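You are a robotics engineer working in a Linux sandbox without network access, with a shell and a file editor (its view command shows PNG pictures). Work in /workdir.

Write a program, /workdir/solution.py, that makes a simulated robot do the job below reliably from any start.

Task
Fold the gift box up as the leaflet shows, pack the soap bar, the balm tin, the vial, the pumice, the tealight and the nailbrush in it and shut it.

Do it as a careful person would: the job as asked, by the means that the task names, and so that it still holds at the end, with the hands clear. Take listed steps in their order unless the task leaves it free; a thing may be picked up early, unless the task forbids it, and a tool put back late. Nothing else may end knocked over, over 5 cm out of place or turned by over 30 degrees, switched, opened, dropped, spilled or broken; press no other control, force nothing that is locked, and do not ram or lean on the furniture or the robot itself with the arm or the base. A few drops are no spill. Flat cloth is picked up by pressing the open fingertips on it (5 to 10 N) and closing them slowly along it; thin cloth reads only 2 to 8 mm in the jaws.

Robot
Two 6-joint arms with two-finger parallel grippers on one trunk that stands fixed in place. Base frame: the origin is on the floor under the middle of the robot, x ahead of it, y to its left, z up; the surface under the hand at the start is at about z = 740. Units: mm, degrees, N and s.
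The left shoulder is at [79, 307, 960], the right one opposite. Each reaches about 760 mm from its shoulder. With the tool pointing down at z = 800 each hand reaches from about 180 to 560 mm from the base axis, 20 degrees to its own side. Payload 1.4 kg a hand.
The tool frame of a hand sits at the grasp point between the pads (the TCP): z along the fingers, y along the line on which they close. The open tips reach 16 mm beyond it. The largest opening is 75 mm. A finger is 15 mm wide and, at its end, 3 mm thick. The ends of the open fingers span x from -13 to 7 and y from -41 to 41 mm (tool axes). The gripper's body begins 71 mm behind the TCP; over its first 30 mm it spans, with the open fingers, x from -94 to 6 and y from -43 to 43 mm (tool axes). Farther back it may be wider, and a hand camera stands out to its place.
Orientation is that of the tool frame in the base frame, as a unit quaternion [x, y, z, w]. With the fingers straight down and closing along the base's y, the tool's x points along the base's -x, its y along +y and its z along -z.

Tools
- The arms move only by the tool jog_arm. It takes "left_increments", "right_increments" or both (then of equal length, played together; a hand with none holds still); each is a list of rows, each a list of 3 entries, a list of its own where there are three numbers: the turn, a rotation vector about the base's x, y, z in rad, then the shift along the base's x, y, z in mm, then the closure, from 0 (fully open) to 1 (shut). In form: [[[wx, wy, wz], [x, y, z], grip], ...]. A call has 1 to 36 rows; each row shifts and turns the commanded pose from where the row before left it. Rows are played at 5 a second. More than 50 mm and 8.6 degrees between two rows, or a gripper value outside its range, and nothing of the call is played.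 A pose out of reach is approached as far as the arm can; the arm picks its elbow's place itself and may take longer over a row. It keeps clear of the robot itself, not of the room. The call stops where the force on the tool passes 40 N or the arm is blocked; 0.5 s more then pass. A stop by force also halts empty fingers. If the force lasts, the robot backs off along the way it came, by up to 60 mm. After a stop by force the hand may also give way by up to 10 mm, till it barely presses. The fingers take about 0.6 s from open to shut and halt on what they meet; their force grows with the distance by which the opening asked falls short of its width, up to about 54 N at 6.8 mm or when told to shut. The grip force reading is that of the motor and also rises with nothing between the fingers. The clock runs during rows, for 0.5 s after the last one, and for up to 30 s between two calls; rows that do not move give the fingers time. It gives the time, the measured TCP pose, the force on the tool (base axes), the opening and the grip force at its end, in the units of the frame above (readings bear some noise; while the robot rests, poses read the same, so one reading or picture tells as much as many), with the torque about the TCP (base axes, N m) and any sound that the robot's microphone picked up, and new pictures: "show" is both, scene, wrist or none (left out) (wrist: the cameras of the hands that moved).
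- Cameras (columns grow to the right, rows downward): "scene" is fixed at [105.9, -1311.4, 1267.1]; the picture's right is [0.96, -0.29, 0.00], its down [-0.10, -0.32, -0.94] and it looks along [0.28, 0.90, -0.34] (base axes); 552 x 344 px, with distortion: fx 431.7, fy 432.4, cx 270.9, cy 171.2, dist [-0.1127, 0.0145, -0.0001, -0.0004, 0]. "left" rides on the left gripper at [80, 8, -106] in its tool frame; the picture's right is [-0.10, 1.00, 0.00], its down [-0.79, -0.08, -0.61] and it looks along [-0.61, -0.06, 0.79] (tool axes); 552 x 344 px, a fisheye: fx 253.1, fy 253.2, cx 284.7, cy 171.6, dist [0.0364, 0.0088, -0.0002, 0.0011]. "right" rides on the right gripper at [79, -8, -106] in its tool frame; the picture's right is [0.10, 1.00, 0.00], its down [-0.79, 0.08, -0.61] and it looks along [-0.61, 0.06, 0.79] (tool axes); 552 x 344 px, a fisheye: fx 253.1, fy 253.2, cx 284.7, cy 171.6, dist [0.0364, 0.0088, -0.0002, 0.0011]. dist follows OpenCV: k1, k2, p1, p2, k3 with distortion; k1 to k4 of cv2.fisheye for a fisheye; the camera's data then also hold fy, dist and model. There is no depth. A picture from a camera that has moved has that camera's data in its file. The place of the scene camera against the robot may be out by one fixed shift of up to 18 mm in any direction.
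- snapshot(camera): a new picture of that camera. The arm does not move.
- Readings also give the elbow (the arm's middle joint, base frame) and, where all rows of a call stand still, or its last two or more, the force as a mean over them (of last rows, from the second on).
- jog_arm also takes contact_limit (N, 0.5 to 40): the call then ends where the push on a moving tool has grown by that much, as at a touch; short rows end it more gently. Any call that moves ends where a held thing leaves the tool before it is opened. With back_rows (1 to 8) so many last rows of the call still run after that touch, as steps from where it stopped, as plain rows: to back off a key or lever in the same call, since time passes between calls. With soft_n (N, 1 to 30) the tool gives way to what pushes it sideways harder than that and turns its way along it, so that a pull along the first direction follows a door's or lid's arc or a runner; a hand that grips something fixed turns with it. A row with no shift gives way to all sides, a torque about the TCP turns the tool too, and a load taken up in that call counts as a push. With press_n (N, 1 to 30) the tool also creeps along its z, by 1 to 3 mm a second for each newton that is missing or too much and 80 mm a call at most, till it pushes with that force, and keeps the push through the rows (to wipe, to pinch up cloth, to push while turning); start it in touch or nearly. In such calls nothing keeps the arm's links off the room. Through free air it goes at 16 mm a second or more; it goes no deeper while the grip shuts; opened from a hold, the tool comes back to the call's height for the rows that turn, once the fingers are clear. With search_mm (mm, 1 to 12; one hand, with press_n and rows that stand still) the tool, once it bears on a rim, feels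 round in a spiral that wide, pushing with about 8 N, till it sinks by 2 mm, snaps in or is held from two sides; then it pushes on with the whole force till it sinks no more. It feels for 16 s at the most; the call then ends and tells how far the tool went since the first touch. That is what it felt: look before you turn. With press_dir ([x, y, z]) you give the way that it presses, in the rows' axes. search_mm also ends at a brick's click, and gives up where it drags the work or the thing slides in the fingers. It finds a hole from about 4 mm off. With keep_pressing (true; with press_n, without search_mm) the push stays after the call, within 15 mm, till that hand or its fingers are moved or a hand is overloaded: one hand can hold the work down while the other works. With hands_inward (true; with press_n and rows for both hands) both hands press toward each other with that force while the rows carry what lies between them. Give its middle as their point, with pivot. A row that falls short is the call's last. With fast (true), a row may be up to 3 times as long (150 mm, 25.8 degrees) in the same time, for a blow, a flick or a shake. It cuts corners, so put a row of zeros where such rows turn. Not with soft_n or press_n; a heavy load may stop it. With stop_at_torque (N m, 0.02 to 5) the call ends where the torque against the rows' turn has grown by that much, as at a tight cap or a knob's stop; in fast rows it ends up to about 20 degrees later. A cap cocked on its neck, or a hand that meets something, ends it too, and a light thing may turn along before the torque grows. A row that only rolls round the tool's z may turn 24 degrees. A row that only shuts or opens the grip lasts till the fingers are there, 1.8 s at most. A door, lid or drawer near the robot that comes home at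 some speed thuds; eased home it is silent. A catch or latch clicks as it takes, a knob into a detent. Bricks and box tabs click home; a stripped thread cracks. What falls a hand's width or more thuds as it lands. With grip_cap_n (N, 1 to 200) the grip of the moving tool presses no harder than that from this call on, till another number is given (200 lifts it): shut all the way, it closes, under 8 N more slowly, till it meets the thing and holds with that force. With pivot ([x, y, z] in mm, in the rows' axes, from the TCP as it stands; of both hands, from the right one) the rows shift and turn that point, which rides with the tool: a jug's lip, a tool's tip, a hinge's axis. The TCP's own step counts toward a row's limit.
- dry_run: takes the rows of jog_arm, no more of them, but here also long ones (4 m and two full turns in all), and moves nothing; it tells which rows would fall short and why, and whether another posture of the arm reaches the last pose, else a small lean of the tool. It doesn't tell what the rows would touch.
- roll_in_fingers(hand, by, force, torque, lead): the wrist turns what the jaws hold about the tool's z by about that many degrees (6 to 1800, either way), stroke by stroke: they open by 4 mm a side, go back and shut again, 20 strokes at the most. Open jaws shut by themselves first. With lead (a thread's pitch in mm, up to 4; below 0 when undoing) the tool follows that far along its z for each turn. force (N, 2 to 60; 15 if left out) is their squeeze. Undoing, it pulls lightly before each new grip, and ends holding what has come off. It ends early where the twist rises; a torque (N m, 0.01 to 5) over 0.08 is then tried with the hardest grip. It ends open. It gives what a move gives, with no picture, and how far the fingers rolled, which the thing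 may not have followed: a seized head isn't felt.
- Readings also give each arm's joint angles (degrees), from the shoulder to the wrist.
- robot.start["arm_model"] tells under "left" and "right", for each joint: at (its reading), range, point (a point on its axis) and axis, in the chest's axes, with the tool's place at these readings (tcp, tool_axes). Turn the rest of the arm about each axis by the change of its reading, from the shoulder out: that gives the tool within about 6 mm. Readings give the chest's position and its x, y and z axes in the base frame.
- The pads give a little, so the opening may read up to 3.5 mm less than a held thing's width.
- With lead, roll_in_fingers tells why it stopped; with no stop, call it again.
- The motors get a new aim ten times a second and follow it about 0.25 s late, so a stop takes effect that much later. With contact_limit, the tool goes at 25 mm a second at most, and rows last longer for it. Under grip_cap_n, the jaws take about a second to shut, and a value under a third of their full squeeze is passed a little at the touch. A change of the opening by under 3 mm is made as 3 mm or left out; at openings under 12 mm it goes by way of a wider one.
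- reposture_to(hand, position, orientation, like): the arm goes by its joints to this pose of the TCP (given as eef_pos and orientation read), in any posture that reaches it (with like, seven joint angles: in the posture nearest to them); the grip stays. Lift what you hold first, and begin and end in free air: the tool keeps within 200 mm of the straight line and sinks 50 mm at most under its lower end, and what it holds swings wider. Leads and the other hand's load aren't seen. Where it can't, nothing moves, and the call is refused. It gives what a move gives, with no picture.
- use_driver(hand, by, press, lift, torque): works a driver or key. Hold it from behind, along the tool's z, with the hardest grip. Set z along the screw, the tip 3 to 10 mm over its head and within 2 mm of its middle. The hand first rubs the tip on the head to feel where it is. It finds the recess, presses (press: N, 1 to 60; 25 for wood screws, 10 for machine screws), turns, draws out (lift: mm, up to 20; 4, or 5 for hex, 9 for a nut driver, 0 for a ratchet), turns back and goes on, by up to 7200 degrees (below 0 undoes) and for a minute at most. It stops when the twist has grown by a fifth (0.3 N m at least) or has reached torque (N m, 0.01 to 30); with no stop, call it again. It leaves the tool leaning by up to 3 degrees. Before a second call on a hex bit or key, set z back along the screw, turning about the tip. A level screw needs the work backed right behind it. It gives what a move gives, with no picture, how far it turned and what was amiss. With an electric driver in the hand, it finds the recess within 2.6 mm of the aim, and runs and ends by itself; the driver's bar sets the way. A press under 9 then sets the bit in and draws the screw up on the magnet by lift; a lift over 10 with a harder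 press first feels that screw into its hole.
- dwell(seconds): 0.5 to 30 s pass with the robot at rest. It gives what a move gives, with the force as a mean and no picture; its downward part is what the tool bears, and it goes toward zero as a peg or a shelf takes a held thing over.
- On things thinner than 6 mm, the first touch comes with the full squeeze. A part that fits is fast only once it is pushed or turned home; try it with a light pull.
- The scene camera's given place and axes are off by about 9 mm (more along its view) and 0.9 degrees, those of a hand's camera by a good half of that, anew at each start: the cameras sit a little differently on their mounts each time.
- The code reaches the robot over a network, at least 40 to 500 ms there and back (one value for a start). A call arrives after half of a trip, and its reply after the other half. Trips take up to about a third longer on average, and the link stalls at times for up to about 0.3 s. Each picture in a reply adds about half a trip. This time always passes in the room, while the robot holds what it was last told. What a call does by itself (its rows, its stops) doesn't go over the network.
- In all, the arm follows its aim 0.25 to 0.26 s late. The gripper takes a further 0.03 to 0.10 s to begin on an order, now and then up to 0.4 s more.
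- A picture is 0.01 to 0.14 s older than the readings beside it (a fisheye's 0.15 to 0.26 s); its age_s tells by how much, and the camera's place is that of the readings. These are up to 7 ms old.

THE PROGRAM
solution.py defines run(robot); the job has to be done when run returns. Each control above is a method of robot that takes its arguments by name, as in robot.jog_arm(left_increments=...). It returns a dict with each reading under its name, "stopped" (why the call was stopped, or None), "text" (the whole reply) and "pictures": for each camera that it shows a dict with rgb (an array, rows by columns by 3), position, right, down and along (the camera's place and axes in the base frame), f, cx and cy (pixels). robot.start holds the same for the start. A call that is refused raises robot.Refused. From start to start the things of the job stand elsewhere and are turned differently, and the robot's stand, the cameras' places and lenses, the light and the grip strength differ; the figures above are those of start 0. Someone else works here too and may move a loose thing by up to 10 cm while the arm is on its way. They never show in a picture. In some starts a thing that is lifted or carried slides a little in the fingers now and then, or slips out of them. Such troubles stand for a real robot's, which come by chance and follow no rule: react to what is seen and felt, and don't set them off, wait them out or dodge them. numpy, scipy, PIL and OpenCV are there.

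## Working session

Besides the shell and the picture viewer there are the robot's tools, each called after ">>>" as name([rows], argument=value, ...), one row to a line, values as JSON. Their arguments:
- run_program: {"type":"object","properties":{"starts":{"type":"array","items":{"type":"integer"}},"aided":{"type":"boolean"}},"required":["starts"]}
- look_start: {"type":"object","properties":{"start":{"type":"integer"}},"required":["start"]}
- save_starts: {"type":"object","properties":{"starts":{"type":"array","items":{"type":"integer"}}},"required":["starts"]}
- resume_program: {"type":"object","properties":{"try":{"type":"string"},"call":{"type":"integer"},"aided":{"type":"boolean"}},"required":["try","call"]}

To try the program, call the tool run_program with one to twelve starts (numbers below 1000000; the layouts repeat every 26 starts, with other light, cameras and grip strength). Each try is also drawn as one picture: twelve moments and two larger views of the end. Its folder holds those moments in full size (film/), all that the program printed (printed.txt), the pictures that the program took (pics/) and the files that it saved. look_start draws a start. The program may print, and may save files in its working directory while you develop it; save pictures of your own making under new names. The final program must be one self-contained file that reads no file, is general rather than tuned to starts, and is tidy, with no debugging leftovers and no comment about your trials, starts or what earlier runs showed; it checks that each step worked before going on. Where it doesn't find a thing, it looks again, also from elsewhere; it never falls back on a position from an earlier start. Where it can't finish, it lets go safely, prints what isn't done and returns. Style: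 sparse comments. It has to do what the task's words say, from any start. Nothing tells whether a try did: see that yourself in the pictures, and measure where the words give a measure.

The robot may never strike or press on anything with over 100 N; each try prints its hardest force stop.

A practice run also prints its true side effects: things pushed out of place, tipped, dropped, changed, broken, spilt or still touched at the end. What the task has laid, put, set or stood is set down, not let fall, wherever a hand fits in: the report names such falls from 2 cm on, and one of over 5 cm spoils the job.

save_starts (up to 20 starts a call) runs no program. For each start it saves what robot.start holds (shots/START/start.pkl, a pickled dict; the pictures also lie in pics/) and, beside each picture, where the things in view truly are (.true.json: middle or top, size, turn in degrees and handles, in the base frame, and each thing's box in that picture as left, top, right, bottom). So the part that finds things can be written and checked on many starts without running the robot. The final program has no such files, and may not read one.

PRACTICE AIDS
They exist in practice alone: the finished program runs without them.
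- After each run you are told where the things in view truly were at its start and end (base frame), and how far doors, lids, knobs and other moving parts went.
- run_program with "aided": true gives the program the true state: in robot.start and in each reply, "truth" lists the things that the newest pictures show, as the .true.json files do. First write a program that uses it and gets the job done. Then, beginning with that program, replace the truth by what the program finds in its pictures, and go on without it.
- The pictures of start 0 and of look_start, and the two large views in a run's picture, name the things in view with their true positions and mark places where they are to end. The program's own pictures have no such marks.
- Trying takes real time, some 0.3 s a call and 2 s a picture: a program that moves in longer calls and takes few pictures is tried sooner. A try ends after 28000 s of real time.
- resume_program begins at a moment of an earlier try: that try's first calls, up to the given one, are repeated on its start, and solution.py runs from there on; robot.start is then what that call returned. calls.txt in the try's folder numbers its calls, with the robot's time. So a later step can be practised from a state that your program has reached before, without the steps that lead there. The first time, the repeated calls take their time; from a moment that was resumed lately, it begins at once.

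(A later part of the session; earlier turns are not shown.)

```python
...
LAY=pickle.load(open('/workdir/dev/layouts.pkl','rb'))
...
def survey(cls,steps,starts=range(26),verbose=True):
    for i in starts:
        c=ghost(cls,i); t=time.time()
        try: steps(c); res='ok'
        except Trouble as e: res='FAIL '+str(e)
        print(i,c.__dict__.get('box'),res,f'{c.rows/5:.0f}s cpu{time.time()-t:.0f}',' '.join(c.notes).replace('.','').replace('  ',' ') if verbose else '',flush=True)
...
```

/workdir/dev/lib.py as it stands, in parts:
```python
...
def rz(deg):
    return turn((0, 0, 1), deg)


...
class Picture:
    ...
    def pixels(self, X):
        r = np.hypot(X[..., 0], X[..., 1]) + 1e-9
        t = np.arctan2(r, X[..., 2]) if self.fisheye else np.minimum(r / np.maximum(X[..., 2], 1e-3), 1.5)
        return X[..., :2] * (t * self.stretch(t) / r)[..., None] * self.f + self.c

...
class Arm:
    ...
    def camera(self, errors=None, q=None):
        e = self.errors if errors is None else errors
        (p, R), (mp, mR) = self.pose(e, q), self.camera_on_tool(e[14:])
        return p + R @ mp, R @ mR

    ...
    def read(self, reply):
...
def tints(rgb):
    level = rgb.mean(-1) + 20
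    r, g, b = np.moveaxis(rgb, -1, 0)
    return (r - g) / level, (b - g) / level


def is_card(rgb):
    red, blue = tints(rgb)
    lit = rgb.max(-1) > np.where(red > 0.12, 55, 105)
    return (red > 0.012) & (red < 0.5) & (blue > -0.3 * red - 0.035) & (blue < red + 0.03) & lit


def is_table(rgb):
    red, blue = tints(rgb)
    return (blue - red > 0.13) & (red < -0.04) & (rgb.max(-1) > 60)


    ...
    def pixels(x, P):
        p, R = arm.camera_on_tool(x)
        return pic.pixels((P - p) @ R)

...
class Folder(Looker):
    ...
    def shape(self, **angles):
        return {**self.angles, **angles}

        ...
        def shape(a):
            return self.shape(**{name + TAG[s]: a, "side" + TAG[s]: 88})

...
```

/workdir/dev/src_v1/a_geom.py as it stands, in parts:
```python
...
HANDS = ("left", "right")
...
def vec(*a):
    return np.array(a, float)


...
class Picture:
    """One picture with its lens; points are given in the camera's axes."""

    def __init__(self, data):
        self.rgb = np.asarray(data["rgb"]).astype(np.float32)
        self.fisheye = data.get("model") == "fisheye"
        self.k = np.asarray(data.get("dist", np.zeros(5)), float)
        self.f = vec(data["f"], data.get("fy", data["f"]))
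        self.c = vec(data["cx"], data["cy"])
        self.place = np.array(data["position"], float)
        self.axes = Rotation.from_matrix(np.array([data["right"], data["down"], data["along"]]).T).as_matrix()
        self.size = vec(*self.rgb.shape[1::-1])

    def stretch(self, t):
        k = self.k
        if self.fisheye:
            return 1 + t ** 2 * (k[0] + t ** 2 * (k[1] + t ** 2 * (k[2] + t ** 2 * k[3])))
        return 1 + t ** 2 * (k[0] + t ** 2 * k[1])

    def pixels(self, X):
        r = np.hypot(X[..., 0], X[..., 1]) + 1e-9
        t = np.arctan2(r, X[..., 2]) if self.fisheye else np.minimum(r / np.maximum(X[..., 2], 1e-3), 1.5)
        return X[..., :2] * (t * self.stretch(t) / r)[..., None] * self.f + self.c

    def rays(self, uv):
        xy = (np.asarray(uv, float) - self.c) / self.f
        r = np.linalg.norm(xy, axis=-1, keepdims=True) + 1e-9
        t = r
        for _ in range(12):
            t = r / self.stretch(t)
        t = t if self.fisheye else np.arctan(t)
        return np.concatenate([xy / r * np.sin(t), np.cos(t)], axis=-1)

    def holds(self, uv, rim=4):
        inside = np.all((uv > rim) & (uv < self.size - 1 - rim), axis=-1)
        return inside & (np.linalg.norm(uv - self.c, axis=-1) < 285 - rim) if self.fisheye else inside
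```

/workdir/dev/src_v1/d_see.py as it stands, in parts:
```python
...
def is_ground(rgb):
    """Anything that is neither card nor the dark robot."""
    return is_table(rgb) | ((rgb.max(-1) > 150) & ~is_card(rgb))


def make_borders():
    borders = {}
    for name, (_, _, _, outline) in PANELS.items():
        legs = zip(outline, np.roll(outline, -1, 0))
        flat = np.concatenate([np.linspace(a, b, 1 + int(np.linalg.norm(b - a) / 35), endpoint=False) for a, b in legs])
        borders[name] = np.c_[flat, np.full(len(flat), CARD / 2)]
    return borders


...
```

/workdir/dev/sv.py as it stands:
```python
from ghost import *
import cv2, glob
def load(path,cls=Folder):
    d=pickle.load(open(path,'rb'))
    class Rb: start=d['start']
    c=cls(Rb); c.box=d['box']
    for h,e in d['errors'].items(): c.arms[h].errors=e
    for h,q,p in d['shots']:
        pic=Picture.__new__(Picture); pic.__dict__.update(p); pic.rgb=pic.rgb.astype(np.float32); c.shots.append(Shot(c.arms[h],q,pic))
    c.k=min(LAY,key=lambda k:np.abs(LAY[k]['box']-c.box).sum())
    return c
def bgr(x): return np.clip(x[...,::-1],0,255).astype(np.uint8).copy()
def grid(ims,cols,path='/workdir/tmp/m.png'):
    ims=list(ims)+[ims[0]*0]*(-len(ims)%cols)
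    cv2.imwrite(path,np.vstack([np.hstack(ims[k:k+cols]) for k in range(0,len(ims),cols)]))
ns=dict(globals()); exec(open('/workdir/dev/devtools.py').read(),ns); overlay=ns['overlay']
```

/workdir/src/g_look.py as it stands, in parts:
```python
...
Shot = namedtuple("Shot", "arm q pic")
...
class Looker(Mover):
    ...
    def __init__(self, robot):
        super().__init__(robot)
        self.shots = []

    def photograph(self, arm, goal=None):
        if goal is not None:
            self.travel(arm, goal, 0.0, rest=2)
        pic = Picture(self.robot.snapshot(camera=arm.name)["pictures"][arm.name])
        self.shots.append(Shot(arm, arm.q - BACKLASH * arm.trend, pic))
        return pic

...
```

View /workdir/tmp/m.png

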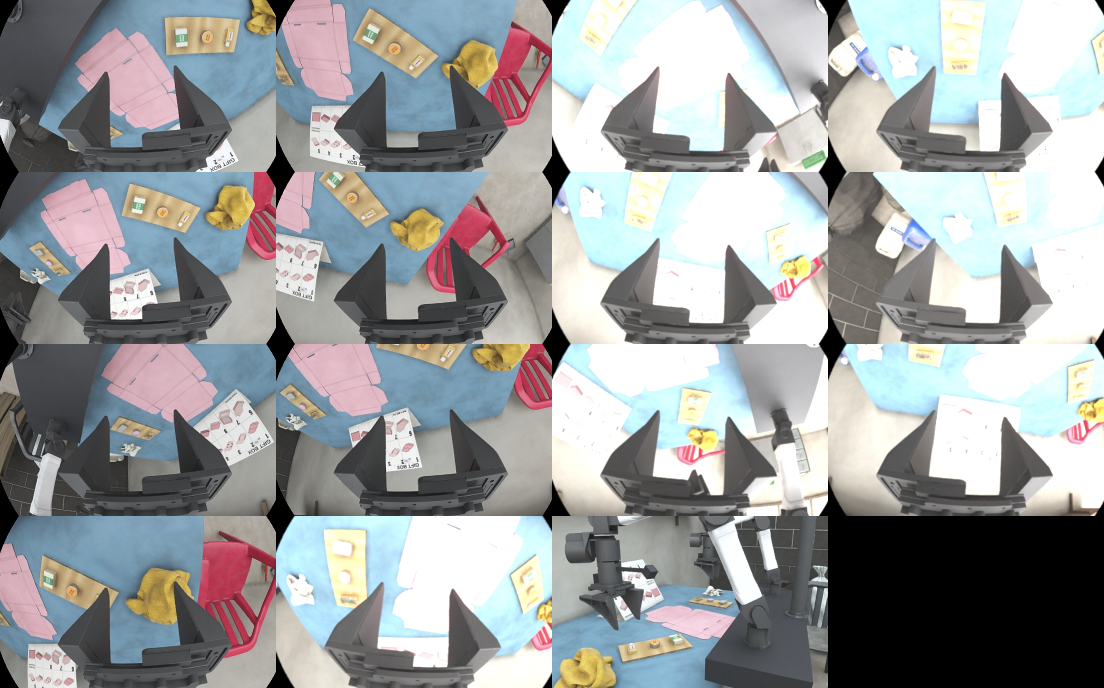

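>>> save_starts(starts=[100,101,102,103,104,105,106,107,108,109,110,111,112,113,114,115,116,117,118,119])

```text
shots/100: start.pkl, pics/000_scene.true.json, pics/000_right.true.json, pics/000_left.true.json
shots/101: start.pkl, pics/000_scene.true.json, pics/000_right.true.json, pics/000_left.true.json
shots/102: start.pkl, pics/000_scene.true.json, pics/000_right.true.json, pics/000_left.true.json
shots/103: start.pkl, pics/000_scene.true.json, pics/000_right.true.json, pics/000_left.true.json
shots/104: start.pkl, pics/000_scene.true.json, pics/000_right.true.json, pics/000_left.true.json
shots/105: start.pkl, pics/000_scene.true.json, pics/000_right.true.json, pics/000_left.true.json
shots/106: start.pkl, pics/000_scene.true.json, pics/000_right.true.json, pics/000_left.true.json
shots/107: start.pkl, pics/000_scene.true.json, pics/000_right.true.json, pics/000_left.true.json
shots/108: start.pkl, pics/000_scene.true.json, pics/000_right.true.json, pics/000_left.true.json
shots/109: start.pkl, pics/000_scene.true.json, pics/000_right.true.json, pics/000_left.true.json
shots/110: start.pkl, pics/000_scene.true.json, pics/000_right.true.json, pics/000_left.true.json
shots/111: start.pkl, pics/000_scene.true.json, pics/000_right.true.json, pics/000_left.true.json
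shots/112: start.pkl, pics/000_scene.true.json, pics/000_right.true.json, pics/000_left.true.json
shots/113: start.pkl, pics/000_scene.true.json, pics/000_right.true.json, pics/000_left.true.json
shots/114: start.pkl, pics/000_scene.true.json, pics/000_right.true.json, pics/000_left.true.json
shots/115: start.pkl, pics/000_scene.true.json, pics/000_right.true.json, pics/000_left.true.json
shots/116: start.pkl, pics/000_scene.true.json, pics/000_right.true.json, pics/000_left.true.json
shots/117: start.pkl, pics/000_scene.true.json, pics/000_right.true.json, pics/000_left.true.json
shots/118: start.pkl, pics/000_scene.true.json, pics/000_right.true.json, pics/000_left.true.json
shots/119: start.pkl, pics/000_scene.true.json, pics/000_right.true.json, pics/000_left.true.json
```

>>> save_starts(starts=[120,121,122,123,124,125,126,127,128,129,130,131,132,133,134,135,136,137,138,139])

```text
shots/120: start.pkl, pics/000_scene.true.json, pics/000_right.true.json, pics/000_left.true.json
shots/121: start.pkl, pics/000_scene.true.json, pics/000_right.true.json, pics/000_left.true.json
shots/122: start.pkl, pics/000_scene.true.json, pics/000_right.true.json, pics/000_left.true.json
shots/123: start.pkl, pics/000_scene.true.json, pics/000_right.true.json, pics/000_left.true.json
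shots/124: start.pkl, pics/000_scene.true.json, pics/000_right.true.json, pics/000_left.true.json
shots/125: start.pkl, pics/000_scene.true.json, pics/000_right.true.json, pics/000_left.true.json
shots/126: start.pkl, pics/000_scene.true.json, pics/000_right.true.json, pics/000_left.true.json
shots/127: start.pkl, pics/000_scene.true.json, pics/000_right.true.json, pics/000_left.true.json
shots/128: start.pkl, pics/000_scene.true.json, pics/000_right.true.json, pics/000_left.true.json
shots/129: start.pkl, pics/000_scene.true.json, pics/000_right.true.json, pics/000_left.true.json
shots/130: start.pkl, pics/000_scene.true.json, pics/000_right.true.json, pics/000_left.true.json
shots/131: start.pkl, pics/000_scene.true.json, pics/000_right.true.json, pics/000_left.true.json
shots/132: start.pkl, pics/000_scene.true.json, pics/000_right.true.json, pics/000_left.true.json
shots/133: start.pkl, pics/000_scene.true.json, pics/000_right.true.json, pics/000_left.true.json
shots/134: start.pkl, pics/000_scene.true.json, pics/000_right.true.json, pics/000_left.true.json
shots/135: start.pkl, pics/000_scene.true.json, pics/000_right.true.json, pics/000_left.true.json
shots/136: start.pkl, pics/000_scene.true.json, pics/000_right.true.json, pics/000_left.true.json
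shots/137: start.pkl, pics/000_scene.true.json, pics/000_right.true.json, pics/000_left.true.json
shots/138: start.pkl, pics/000_scene.true.json, pics/000_right.true.json, pics/000_left.true.json
shots/139: start.pkl, pics/000_scene.true.json, pics/000_right.true.json, pics/000_left.true.json
```

>>> save_starts(starts=[140,141,142,143,144,145,146,147,148,149,150,151,152,153,154,155,156,157,158,159])

```text
shots/140: start.pkl, pics/000_scene.true.json, pics/000_right.true.json, pics/000_left.true.json
shots/141: start.pkl, pics/000_scene.true.json, pics/000_right.true.json, pics/000_left.true.json
shots/142: start.pkl, pics/000_scene.true.json, pics/000_right.true.json, pics/000_left.true.json
shots/143: start.pkl, pics/000_scene.true.json, pics/000_right.true.json, pics/000_left.true.json
shots/144: start.pkl, pics/000_scene.true.json, pics/000_right.true.json, pics/000_left.true.json
shots/145: start.pkl, pics/000_scene.true.json, pics/000_right.true.json, pics/000_left.true.json
shots/146: start.pkl, pics/000_scene.true.json, pics/000_right.true.json, pics/000_left.true.json
shots/147: start.pkl, pics/000_scene.true.json, pics/000_right.true.json, pics/000_left.true.json
shots/148: start.pkl, pics/000_scene.true.json, pics/000_right.true.json, pics/000_left.true.json
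shots/149: start.pkl, pics/000_scene.true.json, pics/000_right.true.json, pics/000_left.true.json
shots/150: start.pkl, pics/000_scene.true.json, pics/000_right.true.json, pics/000_left.true.json
shots/151: start.pkl, pics/000_scene.true.json, pics/000_right.true.json, pics/000_left.true.json
shots/152: start.pkl, pics/000_scene.true.json, pics/000_right.true.json, pics/000_left.true.json
shots/153: start.pkl, pics/000_scene.true.json, pics/000_right.true.json, pics/000_left.true.json
shots/154: start.pkl, pics/000_scene.true.json, pics/000_right.true.json, pics/000_left.true.json
shots/155: start.pkl, pics/000_scene.true.json, pics/000_right.true.json, pics/000_left.true.json
shots/156: start.pkl, pics/000_scene.true.json, pics/000_right.true.json, pics/000_left.true.json
shots/157: start.pkl, pics/000_scene.true.json, pics/000_right.true.json, pics/000_left.true.json
shots/158: start.pkl, pics/000_scene.true.json, pics/000_right.true.json, pics/000_left.true.json
shots/159: start.pkl, pics/000_scene.true.json, pics/000_right.true.json, pics/000_left.true.json
```

```bash
cd /workdir/dev && cat > t16.py <<'E'
from sv import *
rows=[]
for i in list(range(26))+list(range(100,160)):
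    for n in ('left','right'):
        im=cv2.imread(f'/workdir/shots/{i}/pics/000_{n}.png'); rgb=cv2.GaussianBlur(im[...,::-1].astype(np.float32),(0,0),1)
        t=is_table(rgb); k=is_card(rgb)&(tints(rgb)[0]>0.06)
        rows.append((np.median(rgb[t],0)[2] if t.any() else 255,i,n,np.median(rgb[t],0),np.median(rgb[k],0) if k.sum()>1500 else None,np.median(rgb[270:290,250:320].reshape(-1,3),0),im))
rows.sort(key=lambda r:r[0])
for r in rows[:8]+rows[8:-14:12]+rows[-14:]: print(*r[1:6])
ims=[]
for r in rows[:8]+rows[-16:]:
    im=cv2.resize(r[6],None,fx=.5,fy=.5,interpolation=cv2.INTER_AREA); cv2.putText(im,f'{r[1]}{r[2][0]}',(3,16),0,0.6,(0,0,255),2); ims.append(im)
grid(ims,4)
E
python t16.py
```

```text
152 left [119.6 147.1 160.3] [207.9 163.8 166.2] [106.  132.  144.7]
127 left [116.6 147.4 163.9] [209.5 168.2 173.4] [198.7 177.2 170.7]
3 left [122.5 150.9 165.3] [217.9 170.  172.4] [74.3 71.9 68.7]
135 left [121.4 151.  166.8] [201.1 157.9 161.3] [ 98.8 117.8 128. ]
133 left [120.4 150.7 167.1] [218.4 169.2 173.7] [105.9 131.9 145.8]
110 right [120.2 152.1 168.7] [236.2 189.8 194.9] [227.7 175.5 175.2]
102 left [119.9 149.1 168.8] [195.  163.4 166.9] [106.7 135.  152.9]
136 right [123.  154.8 170.7] [235.4 190.6 195.2] [176.1 133.6 132.4]
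24 left [131.8 159.9 172.1] [238.3 187.6 186.8] [74.2 71.  67.3]
125 right [117.6 154.9 177.2] [221.1 185.1 196. ] [223.1 227.4 225.7]
17 right [129.6 164.  179.9] [237.4 200.  202.9] [229.5 178.2 177. ]
124 left [129.7 164.1 186.4] [228.8 184.9 193.5] [73.3 73.6 74.3]
142 right [127.  167.1 189.9] [215.6 195.8 205.9] [114.5 153.2 175.2]
10 right [146.7 176.1 191.9] [250.3 195.4 198.2] [250.9 241.2 230.5]
113 right [144.5 178.  195.4] [243.4 209.7 213.1] [138.2 171.9 188.6]
108 left [140.  175.5 197.8] [250.5 203.1 212.9] [229.2 198.5 196.4]
129 right [142.6 179.  200.3] [253.4 232.4 240.3] [139.5 179.4 202.3]
10 left [134.3 176.6 204.1] [238.9 205.7 221.6] [147.1 187.9 214.5]
156 right [145.9 181.9 207.1] [254.4 220.8 233.4] [252.2 250.7 250.1]
11 left [149.  187.4 211.7] [254.5 226.  236.1] [96.4 93.9 94.9]
132 right [159.1 197.4 216.9] [253.4 219.6 223.7] [141.8 179.6 199.4]
23 left [153.8 194.7 222.2] [254.  224.5 239. ] [246.5 227.  227.3]
2 right [160.8 200.3 223.7] [254.5 232.8 239.4] [106.7 123.7 133.8]
155 right [158.1 200.8 224.7] [252.9 221.7 228.4] [156.2 202.4 227.2]
117 left [157.4 201.5 225. ] [253.1 230.4 239.1] [146.1 189.7 190.4]
124 right [151.5 198.8 226.2] [253.5 220.8 232.4] [143.6 185.  209.9]
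101 left [165.4 202.5 226.3] [253.8 222.1 232. ] [87.3 84.8 84.4]
140 left [149.2 194.4 226.4] [254.  219.4 238.4] [161.  208.7 241.1]
126 left [164.9 204.8 228.2] [254.5 222.5 232.7] [207.  213.6 215.2]
157 right [160.9 205.5 233.2] None [158.9 206.6 235.4]
149 right [177.  217.7 234.8] None [159.6 201.9 219.5]
121 right [163.8 209.5 237.5] None [153.7 188.3 198.6]
122 right [169.9 214.7 238.5] [253.7 224.9 231.8] [252.8 253.1 253.2]
156 left [165.4 213.2 240. ] [253.3 225.2 236.4] [146.7 191.8 216.4]
138 left [nan nan nan] [253.7 191.9 176.4] [235.2 172.3 150.7]
numpy/_core/fromnumeric.py:3860: RuntimeWarning: Mean of empty slice.
  return _methods._mean(a, axis=axis, dtype=dtype,
numpy/_core/_methods.py:136: RuntimeWarning: invalid value encountered in divide
  ret = um.true_divide(
```

View /workdir/tmp/m.png

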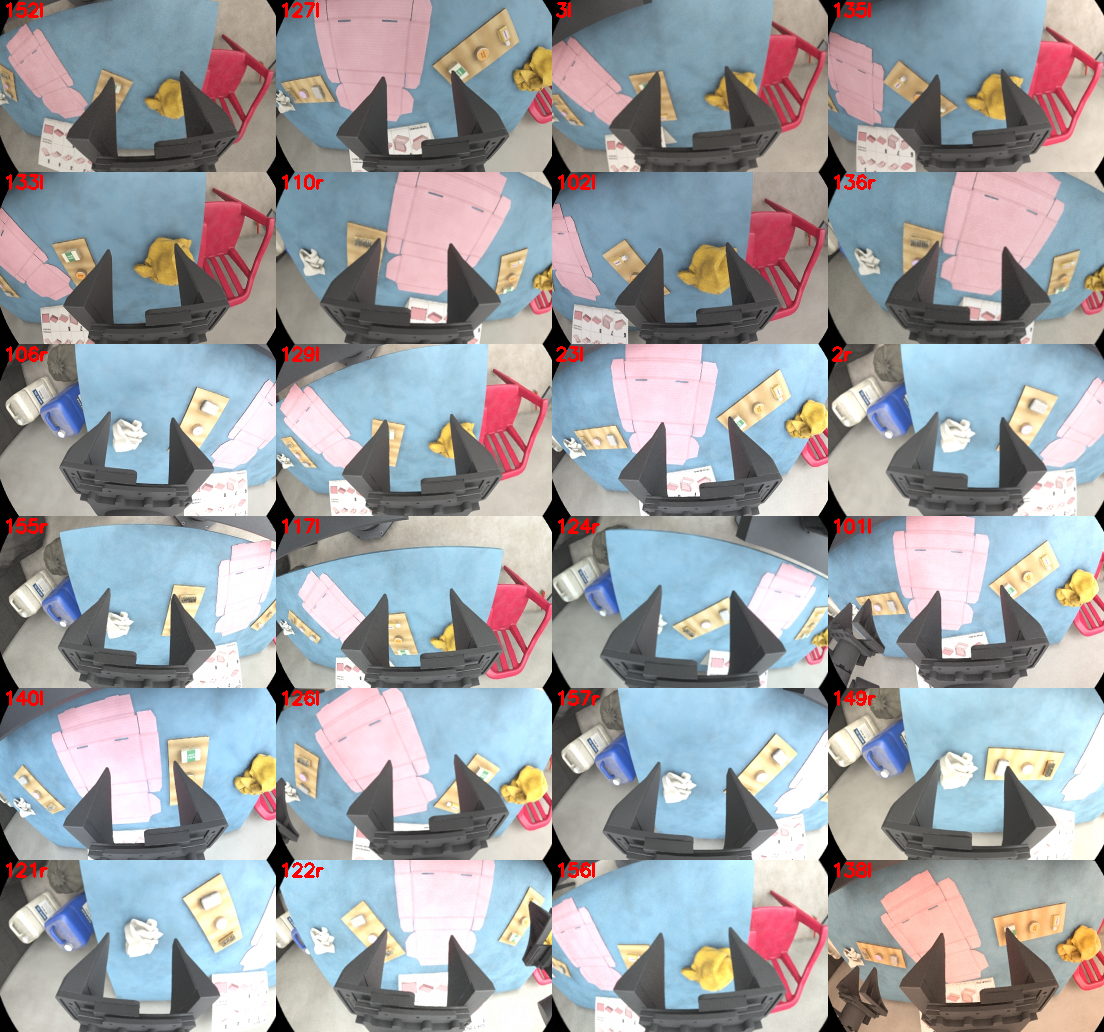

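>>> save_starts(starts=[160,161,162,163,164,165,166,167,168,169,170,171,172,173,174,175,176,177,178,179])

```text
shots/160: start.pkl, pics/000_scene.true.json, pics/000_right.true.json, pics/000_left.true.json
shots/161: start.pkl, pics/000_scene.true.json, pics/000_right.true.json, pics/000_left.true.json
shots/162: start.pkl, pics/000_scene.true.json, pics/000_right.true.json, pics/000_left.true.json
shots/163: start.pkl, pics/000_scene.true.json, pics/000_right.true.json, pics/000_left.true.json
shots/164: start.pkl, pics/000_scene.true.json, pics/000_right.true.json, pics/000_left.true.json
shots/165: start.pkl, pics/000_scene.true.json, pics/000_right.true.json, pics/000_left.true.json
shots/166: start.pkl, pics/000_scene.true.json, pics/000_right.true.json, pics/000_left.true.json
shots/167: start.pkl, pics/000_scene.true.json, pics/000_right.true.json, pics/000_left.true.json
shots/168: start.pkl, pics/000_scene.true.json, pics/000_right.true.json, pics/000_left.true.json
shots/169: start.pkl, pics/000_scene.true.json, pics/000_right.true.json, pics/000_left.true.json
shots/170: start.pkl, pics/000_scene.true.json, pics/000_right.true.json, pics/000_left.true.json
shots/171: start.pkl, pics/000_scene.true.json, pics/000_right.true.json, pics/000_left.true.json
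shots/172: start.pkl, pics/000_scene.true.json, pics/000_right.true.json, pics/000_left.true.json
shots/173: start.pkl, pics/000_scene.true.json, pics/000_right.true.json, pics/000_left.true.json
shots/174: start.pkl, pics/000_scene.true.json, pics/000_right.true.json, pics/000_left.true.json
shots/175: start.pkl, pics/000_scene.true.json, pics/000_right.true.json, pics/000_left.true.json
shots/176: start.pkl, pics/000_scene.true.json, pics/000_right.true.json, pics/000_left.true.json
shots/177: start.pkl, pics/000_scene.true.json, pics/000_right.true.json, pics/000_left.true.json
shots/178: start.pkl, pics/000_scene.true.json, pics/000_right.true.json, pics/000_left.true.json
shots/179: start.pkl, pics/000_scene.true.json, pics/000_right.true.json, pics/000_left.true.json
```

>>> save_starts(starts=[180,181,182,183,184,185,186,187,188,189,190,191,192,193,194,195,196,197,198,199])

```text
shots/180: start.pkl, pics/000_scene.true.json, pics/000_right.true.json, pics/000_left.true.json
shots/181: start.pkl, pics/000_scene.true.json, pics/000_right.true.json, pics/000_left.true.json
shots/182: start.pkl, pics/000_scene.true.json, pics/000_right.true.json, pics/000_left.true.json
shots/183: start.pkl, pics/000_scene.true.json, pics/000_right.true.json, pics/000_left.true.json
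shots/184: start.pkl, pics/000_scene.true.json, pics/000_right.true.json, pics/000_left.true.json
shots/185: start.pkl, pics/000_scene.true.json, pics/000_right.true.json, pics/000_left.true.json
shots/186: start.pkl, pics/000_scene.true.json, pics/000_right.true.json, pics/000_left.true.json
shots/187: start.pkl, pics/000_scene.true.json, pics/000_right.true.json, pics/000_left.true.json
shots/188: start.pkl, pics/000_scene.true.json, pics/000_right.true.json, pics/000_left.true.json
shots/189: start.pkl, pics/000_scene.true.json, pics/000_right.true.json, pics/000_left.true.json
shots/190: start.pkl, pics/000_scene.true.json, pics/000_right.true.json, pics/000_left.true.json
shots/191: start.pkl, pics/000_scene.true.json, pics/000_right.true.json, pics/000_left.true.json
shots/192: start.pkl, pics/000_scene.true.json, pics/000_right.true.json, pics/000_left.true.json
shots/193: start.pkl, pics/000_scene.true.json, pics/000_right.true.json, pics/000_left.true.json
shots/194: start.pkl, pics/000_scene.true.json, pics/000_right.true.json, pics/000_left.true.json
shots/195: start.pkl, pics/000_scene.true.json, pics/000_right.true.json, pics/000_left.true.json
shots/196: start.pkl, pics/000_scene.true.json, pics/000_right.true.json, pics/000_left.true.json
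shots/197: start.pkl, pics/000_scene.true.json, pics/000_right.true.json, pics/000_left.true.json
shots/198: start.pkl, pics/000_scene.true.json, pics/000_right.true.json, pics/000_left.true.json
shots/199: start.pkl, pics/000_scene.true.json, pics/000_right.true.json, pics/000_left.true.json
```

>>> save_starts(starts=[200,201,202,203,204,205,206,207,208,209,210,211,212,213,214,215,216,217,218,219])

```text
shots/200: start.pkl, pics/000_scene.true.json, pics/000_right.true.json, pics/000_left.true.json
shots/201: start.pkl, pics/000_scene.true.json, pics/000_right.true.json, pics/000_left.true.json
shots/202: start.pkl, pics/000_scene.true.json, pics/000_right.true.json, pics/000_left.true.json
shots/203: start.pkl, pics/000_scene.true.json, pics/000_right.true.json, pics/000_left.true.json
shots/204: start.pkl, pics/000_scene.true.json, pics/000_right.true.json, pics/000_left.true.json
shots/205: start.pkl, pics/000_scene.true.json, pics/000_right.true.json, pics/000_left.true.json
shots/206: start.pkl, pics/000_scene.true.json, pics/000_right.true.json, pics/000_left.true.json
shots/207: start.pkl, pics/000_scene.true.json, pics/000_right.true.json, pics/000_left.true.json
shots/208: start.pkl, pics/000_scene.true.json, pics/000_right.true.json, pics/000_left.true.json
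shots/209: start.pkl, pics/000_scene.true.json, pics/000_right.true.json, pics/000_left.true.json
shots/210: start.pkl, pics/000_scene.true.json, pics/000_right.true.json, pics/000_left.true.json
shots/211: start.pkl, pics/000_scene.true.json, pics/000_right.true.json, pics/000_left.true.json
shots/212: start.pkl, pics/000_scene.true.json, pics/000_right.true.json, pics/000_left.true.json
shots/213: start.pkl, pics/000_scene.true.json, pics/000_right.true.json, pics/000_left.true.json
shots/214: start.pkl, pics/000_scene.true.json, pics/000_right.true.json, pics/000_left.true.json
shots/215: start.pkl, pics/000_scene.true.json, pics/000_right.true.json, pics/000_left.true.json
shots/216: start.pkl, pics/000_scene.true.json, pics/000_right.true.json, pics/000_left.true.json
shots/217: start.pkl, pics/000_scene.true.json, pics/000_right.true.json, pics/000_left.true.json
shots/218: start.pkl, pics/000_scene.true.json, pics/000_right.true.json, pics/000_left.true.json
shots/219: start.pkl, pics/000_scene.true.json, pics/000_right.true.json, pics/000_left.true.json
```

>>> save_starts(starts=[220,221,222,223,224,225,226,227,228,229,230,231,232,233,234,235,236,237,238,28])

```text
shots/220: start.pkl, pics/000_scene.true.json, pics/000_right.true.json, pics/000_left.true.json
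shots/221: start.pkl, pics/000_scene.true.json, pics/000_right.true.json, pics/000_left.true.json
shots/222: start.pkl, pics/000_scene.true.json, pics/000_right.true.json, pics/000_left.true.json
shots/223: start.pkl, pics/000_scene.true.json, pics/000_right.true.json, pics/000_left.true.json
shots/224: start.pkl, pics/000_scene.true.json, pics/000_right.true.json, pics/000_left.true.json
shots/225: start.pkl, pics/000_scene.true.json, pics/000_right.true.json, pics/000_left.true.json
shots/226: start.pkl, pics/000_scene.true.json, pics/000_right.true.json, pics/000_left.true.json
shots/227: start.pkl, pics/000_scene.true.json, pics/000_right.true.json, pics/000_left.true.json
shots/228: start.pkl, pics/000_scene.true.json, pics/000_right.true.json, pics/000_left.true.json
shots/229: start.pkl, pics/000_scene.true.json, pics/000_right.true.json, pics/000_left.true.json
shots/230: start.pkl, pics/000_scene.true.json, pics/000_right.true.json, pics/000_left.true.json
shots/231: start.pkl, pics/000_scene.true.json, pics/000_right.true.json, pics/000_left.true.json
shots/232: start.pkl, pics/000_scene.true.json, pics/000_right.true.json, pics/000_left.true.json
shots/233: start.pkl, pics/000_scene.true.json, pics/000_right.true.json, pics/000_left.true.json
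shots/234: start.pkl, pics/000_scene.true.json, pics/000_right.true.json, pics/000_left.true.json
shots/235: start.pkl, pics/000_scene.true.json, pics/000_right.true.json, pics/000_left.true.json
shots/236: start.pkl, pics/000_scene.true.json, pics/000_right.true.json, pics/000_left.true.json
shots/237: start.pkl, pics/000_scene.true.json, pics/000_right.true.json, pics/000_left.true.json
shots/238: start.pkl, pics/000_scene.true.json, pics/000_right.true.json, pics/000_left.true.json
shots/28: start.pkl, pics/000_scene.true.json, pics/000_right.true.json, pics/000_left.true.json
```

```bash
cd /workdir/dev && cat > t17.py <<'E'
from sv import *
import os
np.set_printoptions(precision=2)
rows=[];ims=[]
for i in sorted(int(d) for d in os.listdir('/workdir/shots')):
    for n in ('left','right'):
        im=cv2.imread(f'/workdir/shots/{i}/pics/000_{n}.png'); rgb=im[...,::-1].astype(np.float32)
        body=np.median(rgb[305:335,200:370].reshape(-1,3),0)
        g=rgb.mean(-1); noise=np.median(np.abs(g-cv2.GaussianBlur(g,(0,0),1))[20:120,150:400])
        lap=np.percentile(np.abs(g-cv2.GaussianBlur(g,(0,0),1.5))[100:300,100:450],99.5)/np.percentile(np.abs(g-cv2.GaussianBlur(g,(0,0),4))[100:300,100:450],99.5)
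        rows.append([g[:,60:500].mean(),body[0]/body[1],body[2]/body[1],noise,lap,(rgb.min(-1)>250).mean(),body[1]]); ims.append((f'{i}{n[0]}',im))
X=np.array(rows); med=np.median(X,0); mad=np.median(np.abs(X-med),0)*1.48+1e-3
print(len(X),med,mad)
pick=[]
for k,nm in enumerate(('mean','r/g','b/g','noise','sharp','clip','body')):
    o=np.argsort(X[:,k]); print(nm,[(ims[j][0],round(X[j,k],2)) for j in o[:5]],[(ims[j][0],round(X[j,k],2)) for j in o[-7:]])
Z=np.abs((X-med)/mad)[:,[0,1,2,3,4]].max(1); out=[]
for j in np.argsort(-Z)[:20]:
    im=cv2.resize(ims[j][1],None,fx=.5,fy=.5,interpolation=cv2.INTER_AREA); cv2.putText(im,ims[j][0],(3,16),0,0.6,(0,0,255),2); out.append(im)
grid(out,4)
E
python t17.py | sed 's/np.float64//g'
```

```text
332 [156.75   1.     1.     0.72   0.55   0.    79.  ] [13.93  0.02  0.02  0.31  0.08  0.    7.4 ]
mean [('173l', (125.7)), ('152l', (126.85)), ('102l', (127.11)), ('3l', (128.45)), ('133l', (129.25))] [('151r', (184.88)), ('171r', (185.04)), ('213r', (185.3)), ('236l', (185.44)), ('194r', (186.08)), ('122r', (198.44)), ('28r', (208.89))]
r/g [('123l', (0.78)), ('214r', (0.91)), ('101r', (0.91)), ('184r', (0.91)), ('139r', (0.92))] [('3r', (1.07)), ('228r', (1.07)), ('227l', (1.08)), ('145r', (1.08)), ('221l', (1.12)), ('138l', (1.19)), ('228l', (1.22))]
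b/g [('138l', (0.87)), ('228l', (0.91)), ('221l', (0.94)), ('136l', (0.94)), ('228r', (0.94))] [('171l', (1.04)), ('140l', (1.04)), ('219l', (1.05)), ('184r', (1.06)), ('101r', (1.07)), ('214r', (1.08)), ('123l', (1.14))]
noise [('28r', (0.28)), ('180l', (0.31)), ('188r', (0.32)), ('196r', (0.32)), ('14l', (0.33))] [('230r', (1.31)), ('7l', (1.33)), ('235r', (1.33)), ('231l', (1.35)), ('197r', (1.39)), ('192l', (1.41)), ('187l', (1.44))]
sharp [('227r', (0.42)), ('18r', (0.42)), ('5l', (0.42)), ('178r', (0.42)), ('119r', (0.43))] [('168l', (0.68)), ('133l', (0.68)), ('127r', (0.68)), ('28l', (0.68)), ('198l', (0.69)), ('106r', (0.69)), ('194r', (0.71))]
clip [('238l', (0.0)), ('238r', (0.0)), ('237r', (0.0)), ('2l', (0.0)), ('3l', (0.0))] [('155r', (0.09)), ('157r', (0.09)), ('148r', (0.09)), ('121r', (0.11)), ('122r', (0.11)), ('169r', (0.14)), ('28r', (0.28))]
body [('152l', (59.0)), ('176l', (61.0)), ('191l', (62.0)), ('126r', (62.0)), ('186r', (64.0))] [('214l', (95.0)), ('182r', (97.0)), ('213r', (98.0)), ('156l', (98.0)), ('169r', (103.0)), ('122r', (108.0)), ('28r', (109.0))]
```

View /workdir/tmp/m.png

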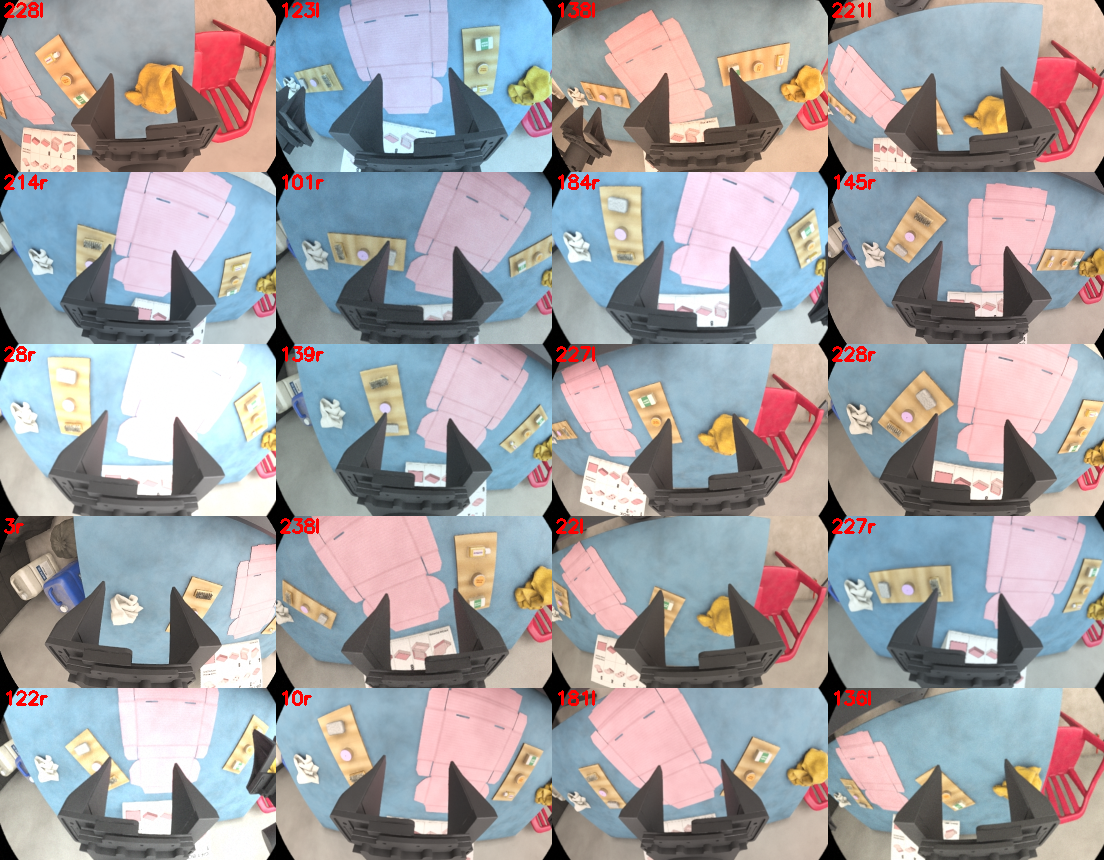

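```bash
cd /workdir/dev && cat > t18.py <<'E'
from sv import *
ims=[]
g=np.stack(np.meshgrid(np.arange(-55,55,.6),np.arange(-55,55,.6),indexing='ij'),-1)
for p in sorted(glob.glob('/workdir/runs/04[23]_*/survey.pkl')):
    c=load(p)
    if len(c.shots)<18: continue
    L=LAY[c.k]
    for s,(n,it) in zip(c.shots[-6:],L['items'].items()):
        xy=it[:2]+(c.box-L['box'])[:2]+g@rz(it[2]+90)[:2,:2].T
        d=np.concatenate([xy,np.full(xy.shape[:-1]+(1,),766)],-1)-s.arm.camera(q=s.q)[0]
        uv=s.pic.pixels(d@s.arm.camera(q=s.q)[1])
        ims.append(bgr(cv2.remap(s.pic.rgb,*uv.astype(np.float32).transpose(2,0,1),cv2.INTER_CUBIC)))
grid(ims[-48:],6)
E
python t18.py
```

```text
(no output)
```

View /workdir/tmp/m.png

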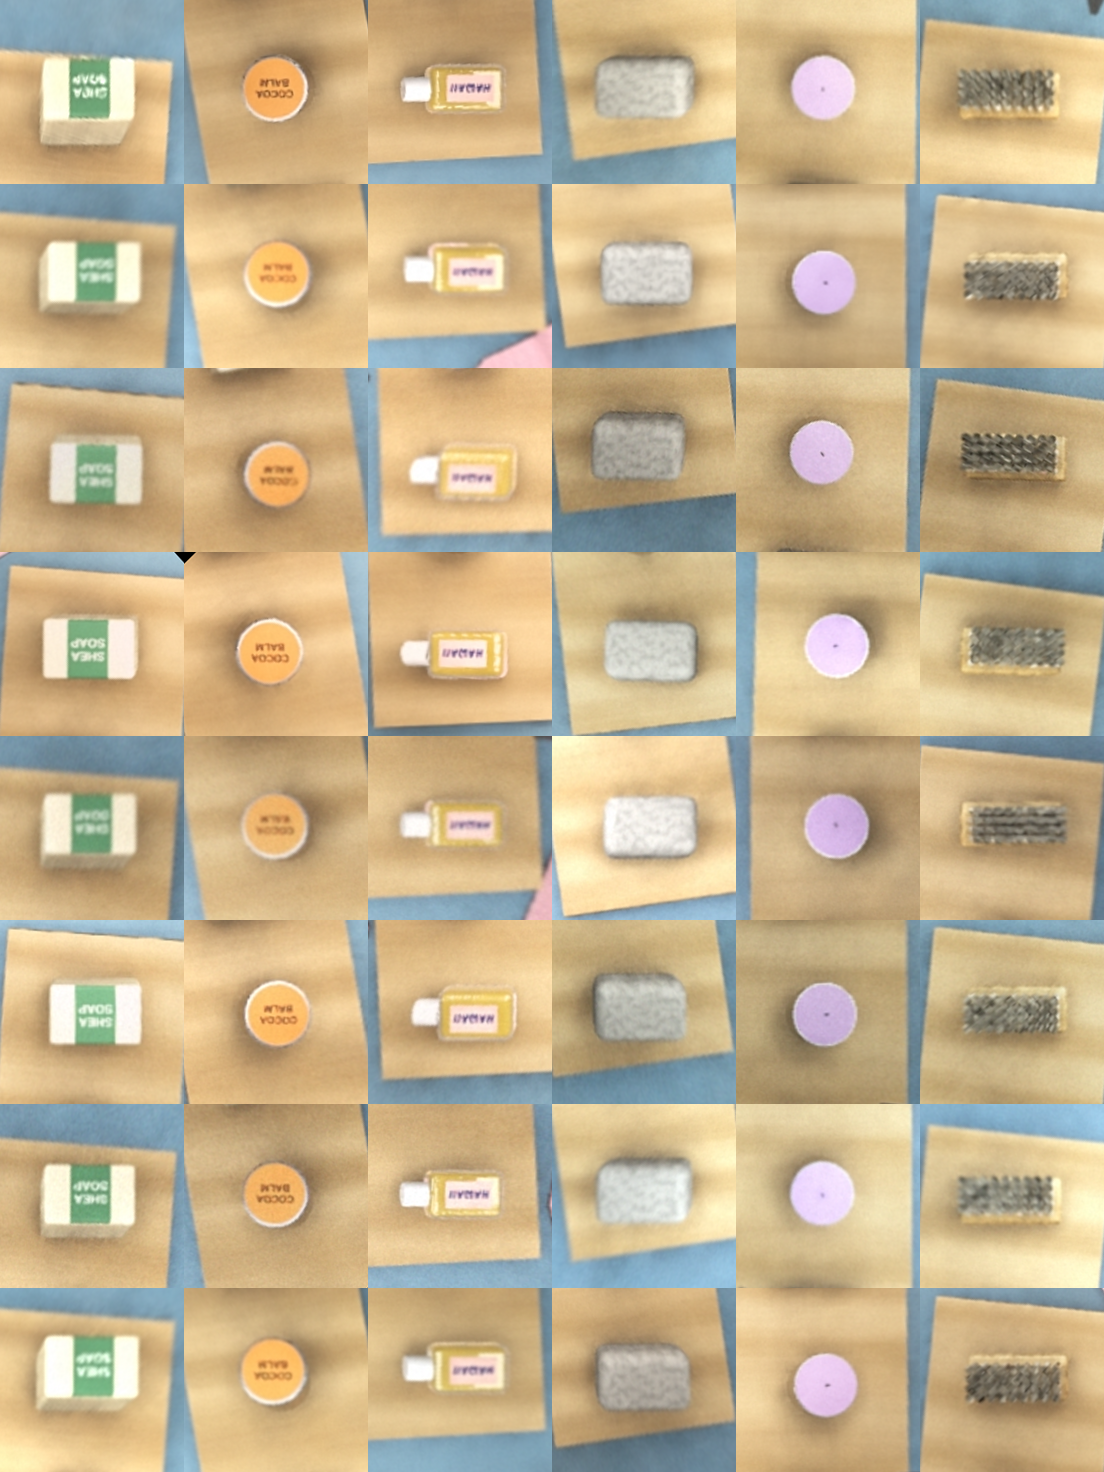

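```bash
cd /workdir/dev && cat > t19.py <<'E'
from sv import *
import os
np.set_printoptions(precision=3)
def stats(rgb):
    out=[]
    body=rgb[305:335,200:370].reshape(-1,3); body=body[body.max(1)<170].mean(0)
    for gain in (np.ones(3),body.mean()/body):
        sm=cv2.GaussianBlur(rgb,(0,0),1); ok=sm.max(-1)<250; x=sm*(body.mean()/body)
        t=is_table(x)&ok; k=is_card(x)&ok&(tints(x)[0]>0.08); a,b=tints(sm*gain)
        out.append([np.median(a[t]),np.median(b[t])]+([np.median(a[k]),np.median(b[k])] if k.sum()>3000 else [np.nan]*2)+[np.median(sm[t][:,1])/body[1]])
    return out
X=[];N=[]
for i in sorted(int(d) for d in os.listdir('/workdir/shots')):
    for n in ('left','right'):
        X.append(stats(cv2.imread(f'/workdir/shots/{i}/pics/000_{n}.png')[...,::-1].astype(np.float32))); N.append(f'{i}{n[0]}')
X=np.array(X)
for k in (0,1): print(np.nanpercentile(X[:,k],(0,2,16,50,84,98,100),axis=0).T)
X=[]
for p in sorted(glob.glob('/workdir/runs/04[23]_*/survey.pkl')):
    c=load(p); X+=[stats(s.pic.rgb) for s in c.shots]
X=np.array(X)
for k in (0,1): print(np.nanpercentile(X[:,k],(0,2,16,50,84,98,100),axis=0).T)
E
python t19.py 2>/dev/null
```

```text
[[-0.344 -0.227 -0.204 -0.188 -0.17  -0.144 -0.036]
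 [-0.015  0.069  0.087  0.107  0.127  0.152  0.253]
 [-0.024  0.066  0.132  0.184  0.219  0.264  0.39 ]
 [-0.079 -0.022  0.012  0.03   0.047  0.074  0.159]
 [ 1.939  2.009  2.166  2.268  2.41   2.66   2.785]]
[[-0.207 -0.2   -0.193 -0.188 -0.183 -0.176 -0.152]
 [ 0.088  0.102  0.106  0.111  0.116  0.124  0.134]
 [ 0.09   0.098  0.133  0.183  0.207  0.228  0.249]
 [-0.014 -0.     0.026  0.035  0.039  0.046  0.056]
 [ 1.939  2.009  2.166  2.268  2.41   2.66   2.785]]
[[-0.222 -0.215 -0.202 -0.181 -0.159 -0.143 -0.13 ]
 [ 0.068  0.075  0.089  0.101  0.119  0.134  0.136]
 [ 0.078  0.088  0.164  0.213  0.248  0.274  0.297]
 [-0.033 -0.009  0.016  0.026  0.039  0.053  0.059]
 [ 1.595  1.876  2.152  2.405  2.742  3.098  3.471]]
[[-0.299 -0.249 -0.207 -0.189 -0.181 -0.164 -0.144]
 [ 0.08   0.095  0.104  0.11   0.116  0.129  0.138]
 [ 0.102  0.11   0.154  0.189  0.221  0.243  0.251]
 [-0.02   0.     0.028  0.035  0.042  0.048  0.056]
 [ 1.595  1.876  2.152  2.405  2.742  3.098  3.471]]
```

```bash
cd /workdir && python - <<'E'
import re
p='src/a_geom.py'; s=open(p).read()
s=s.replace('''    def __init__(self, data):
        self.rgb = np.asarray(data["rgb"]).astype(np.float32)
''','''    def __init__(self, data, rgb):
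        self.rgb = rgb
''').replace('''        self.place = np.array(data["position"], float)
        self.axes = Rotation.from_matrix(np.array([data["right"], data["down"], data["along"]]).T).as_matrix()
''','')
s=s.replace('''        self.fisheye = data.get("model") == "fisheye"
        self.k = np.asarray(data.get("dist", np.zeros(5)), float)
        self.f = vec(data["f"], data.get("fy", data["f"]))
''','''        self.k = np.asarray(data["dist"], float)
        self.f = vec(data["f"], data["fy"])
''').replace('''        k = self.k
        if self.fisheye:
            return 1 + t ** 2 * (k[0] + t ** 2 * (k[1] + t ** 2 * (k[2] + t ** 2 * k[3])))
        return 1 + t ** 2 * (k[0] + t ** 2 * k[1])
''','''        k = self.k
        return 1 + t ** 2 * (k[0] + t ** 2 * (k[1] + t ** 2 * (k[2] + t ** 2 * k[3])))
''').replace('''        t = np.arctan2(r, X[..., 2]) if self.fisheye else np.minimum(r / np.maximum(X[..., 2], 1e-3), 1.5)
''','''        t = np.arctan2(r, X[..., 2])
''').replace('''        return inside & (np.linalg.norm(uv - self.c, axis=-1) < 285 - rim) if self.fisheye else inside
''','''        return inside & (np.linalg.norm(uv - self.c, axis=-1) < 285 - rim)
''').replace('"""One picture with its lens;','"""A hand camera\'s picture with its fisheye lens;')
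a=s.index('    def rays(self, uv):'); b=s.index('    def holds(')
s=s[:a]+s[b:]
open(p,'w').write(s)
p='src/d_see.py'; s=open(p).read()
s=s.replace('''def make_borders():''','''def white_balance(data):
    """Gains that make the gripper's body, at the foot of a hand picture, grey."""
    body = np.asarray(data["rgb"])[305:335, 200:370].reshape(-1, 3).mean(0)
    return body.mean() / body


def develop(data, balance):
    """A picture in true hues, with the table at one brightness and clipped colours made good."""
    raw = np.asarray(data["rgb"]).astype(np.float32)
    full_r, full_g, full_b = np.moveaxis(cv2.blur(raw, (3, 3)) > 250, -1, 0)
    r, g, b = np.moveaxis(raw * balance, -1, 0)
    g = np.where(full_g & full_b & ~full_r, np.maximum(g, 1.2 * r), g)
    b = np.where(full_b, np.maximum(b, np.where(full_r, 1.0, 1.1) * g), b)
    table = is_table(np.stack([r, g, b], -1))
    level = np.median(g[table]) if table.sum() > 2000 else 170
    r = np.where(full_r, np.maximum(r, (1.05 if level > 195 else 1.0) * g), r)
    return Picture(data, (np.stack([r, g, b], -1) * 170 / level).astype(np.float32))


def make_borders():''')
open(p,'w').write(s)
p='src/g_look.py'; s=open(p).read()
s=s.replace('''        self.shots = []

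''','''        self.shots = []
        self.balance = {hand: white_balance(robot.start["pictures"][hand]) for hand in HANDS}

''').replace('''pic = Picture(self.robot.snapshot(camera=arm.name)["pictures"][arm.name])''','''pic = develop(self.robot.snapshot(camera=arm.name)["pictures"][arm.name], self.balance[arm.name])''')
open(p,'w').write(s)
E
grep -n "rays(\|\.place\b\|pic.axes" src/*.py dev/devtools.py; python dev/build.py dev/e10.py
cat > dev/sv.py <<'E'
from ghost import *
import cv2, glob, os
def load(path,cls=Folder):
    d=pickle.load(open(path,'rb')); dr=os.path.dirname(path)
    class Rb: start={**d['start'],'pictures':{h:{'rgb':cv2.imread(f'{dr}/pics/000_{h}.png')[...,::-1]} for h in HANDS}}
    c=cls(Rb); c.box=d['box']; files=sorted(f for f in glob.glob(dr+'/pics/*.png') if '000_' not in f)
    for h,e in d['errors'].items(): c.arms[h].errors=e
    for (h,q,p),f in zip(d['shots'],files):
        import json; data=json.load(open(f[:-3]+'json')); data['rgb']=cv2.imread(f)[...,::-1]
        c.shots.append(Shot(c.arms[h],q,develop(data,c.balance[h])))
    c.k=int(dr.split('start')[1])%26
    return c
def bgr(x): return np.clip(x[...,::-1],0,255).astype(np.uint8).copy()
def grid(ims,cols,path='/workdir/tmp/m.png'):
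    ims=list(ims)+[ims[0]*0]*(-len(ims)%cols)
    cv2.imwrite(path,np.vstack([np.hstack(ims[k:k+cols]) for k in range(0,len(ims),cols)]))
ns=dict(globals()); exec(open('/workdir/dev/devtools.py').read(),ns); overlay=ns['overlay']
E
cd dev; cat > t14.py <<'E'
from sv import *
c=load('/workdir/runs/043_start28/survey.pkl')
pics=[c.shots[k].pic for k in (2,3,6)]
for i,h in ((228,'left'),(123,'left'),(122,'right'),(157,'right'),(169,'right')):
    d=pickle.load(open(f'/workdir/shots/{i}/start.pkl','rb'))['pictures'][h]; pics.append(develop(d,white_balance(d)))
ims=[]
for p in pics:
    im=bgr(p.rgb); sm=cv2.GaussianBlur(p.rgb,(0,0),1.0)
    m=np.zeros_like(im); m[is_card(sm)]=(200,150,255); m[is_table(sm)]=(255,100,0); m[is_ground(sm)&~is_table(sm)]=(0,200,0)
    ims+=[cv2.resize(x,None,fx=.5,fy=.5,interpolation=cv2.INTER_AREA) for x in (im,m)]
grid(ims,4)
E
python t14.py
```

```text
(no output)
```

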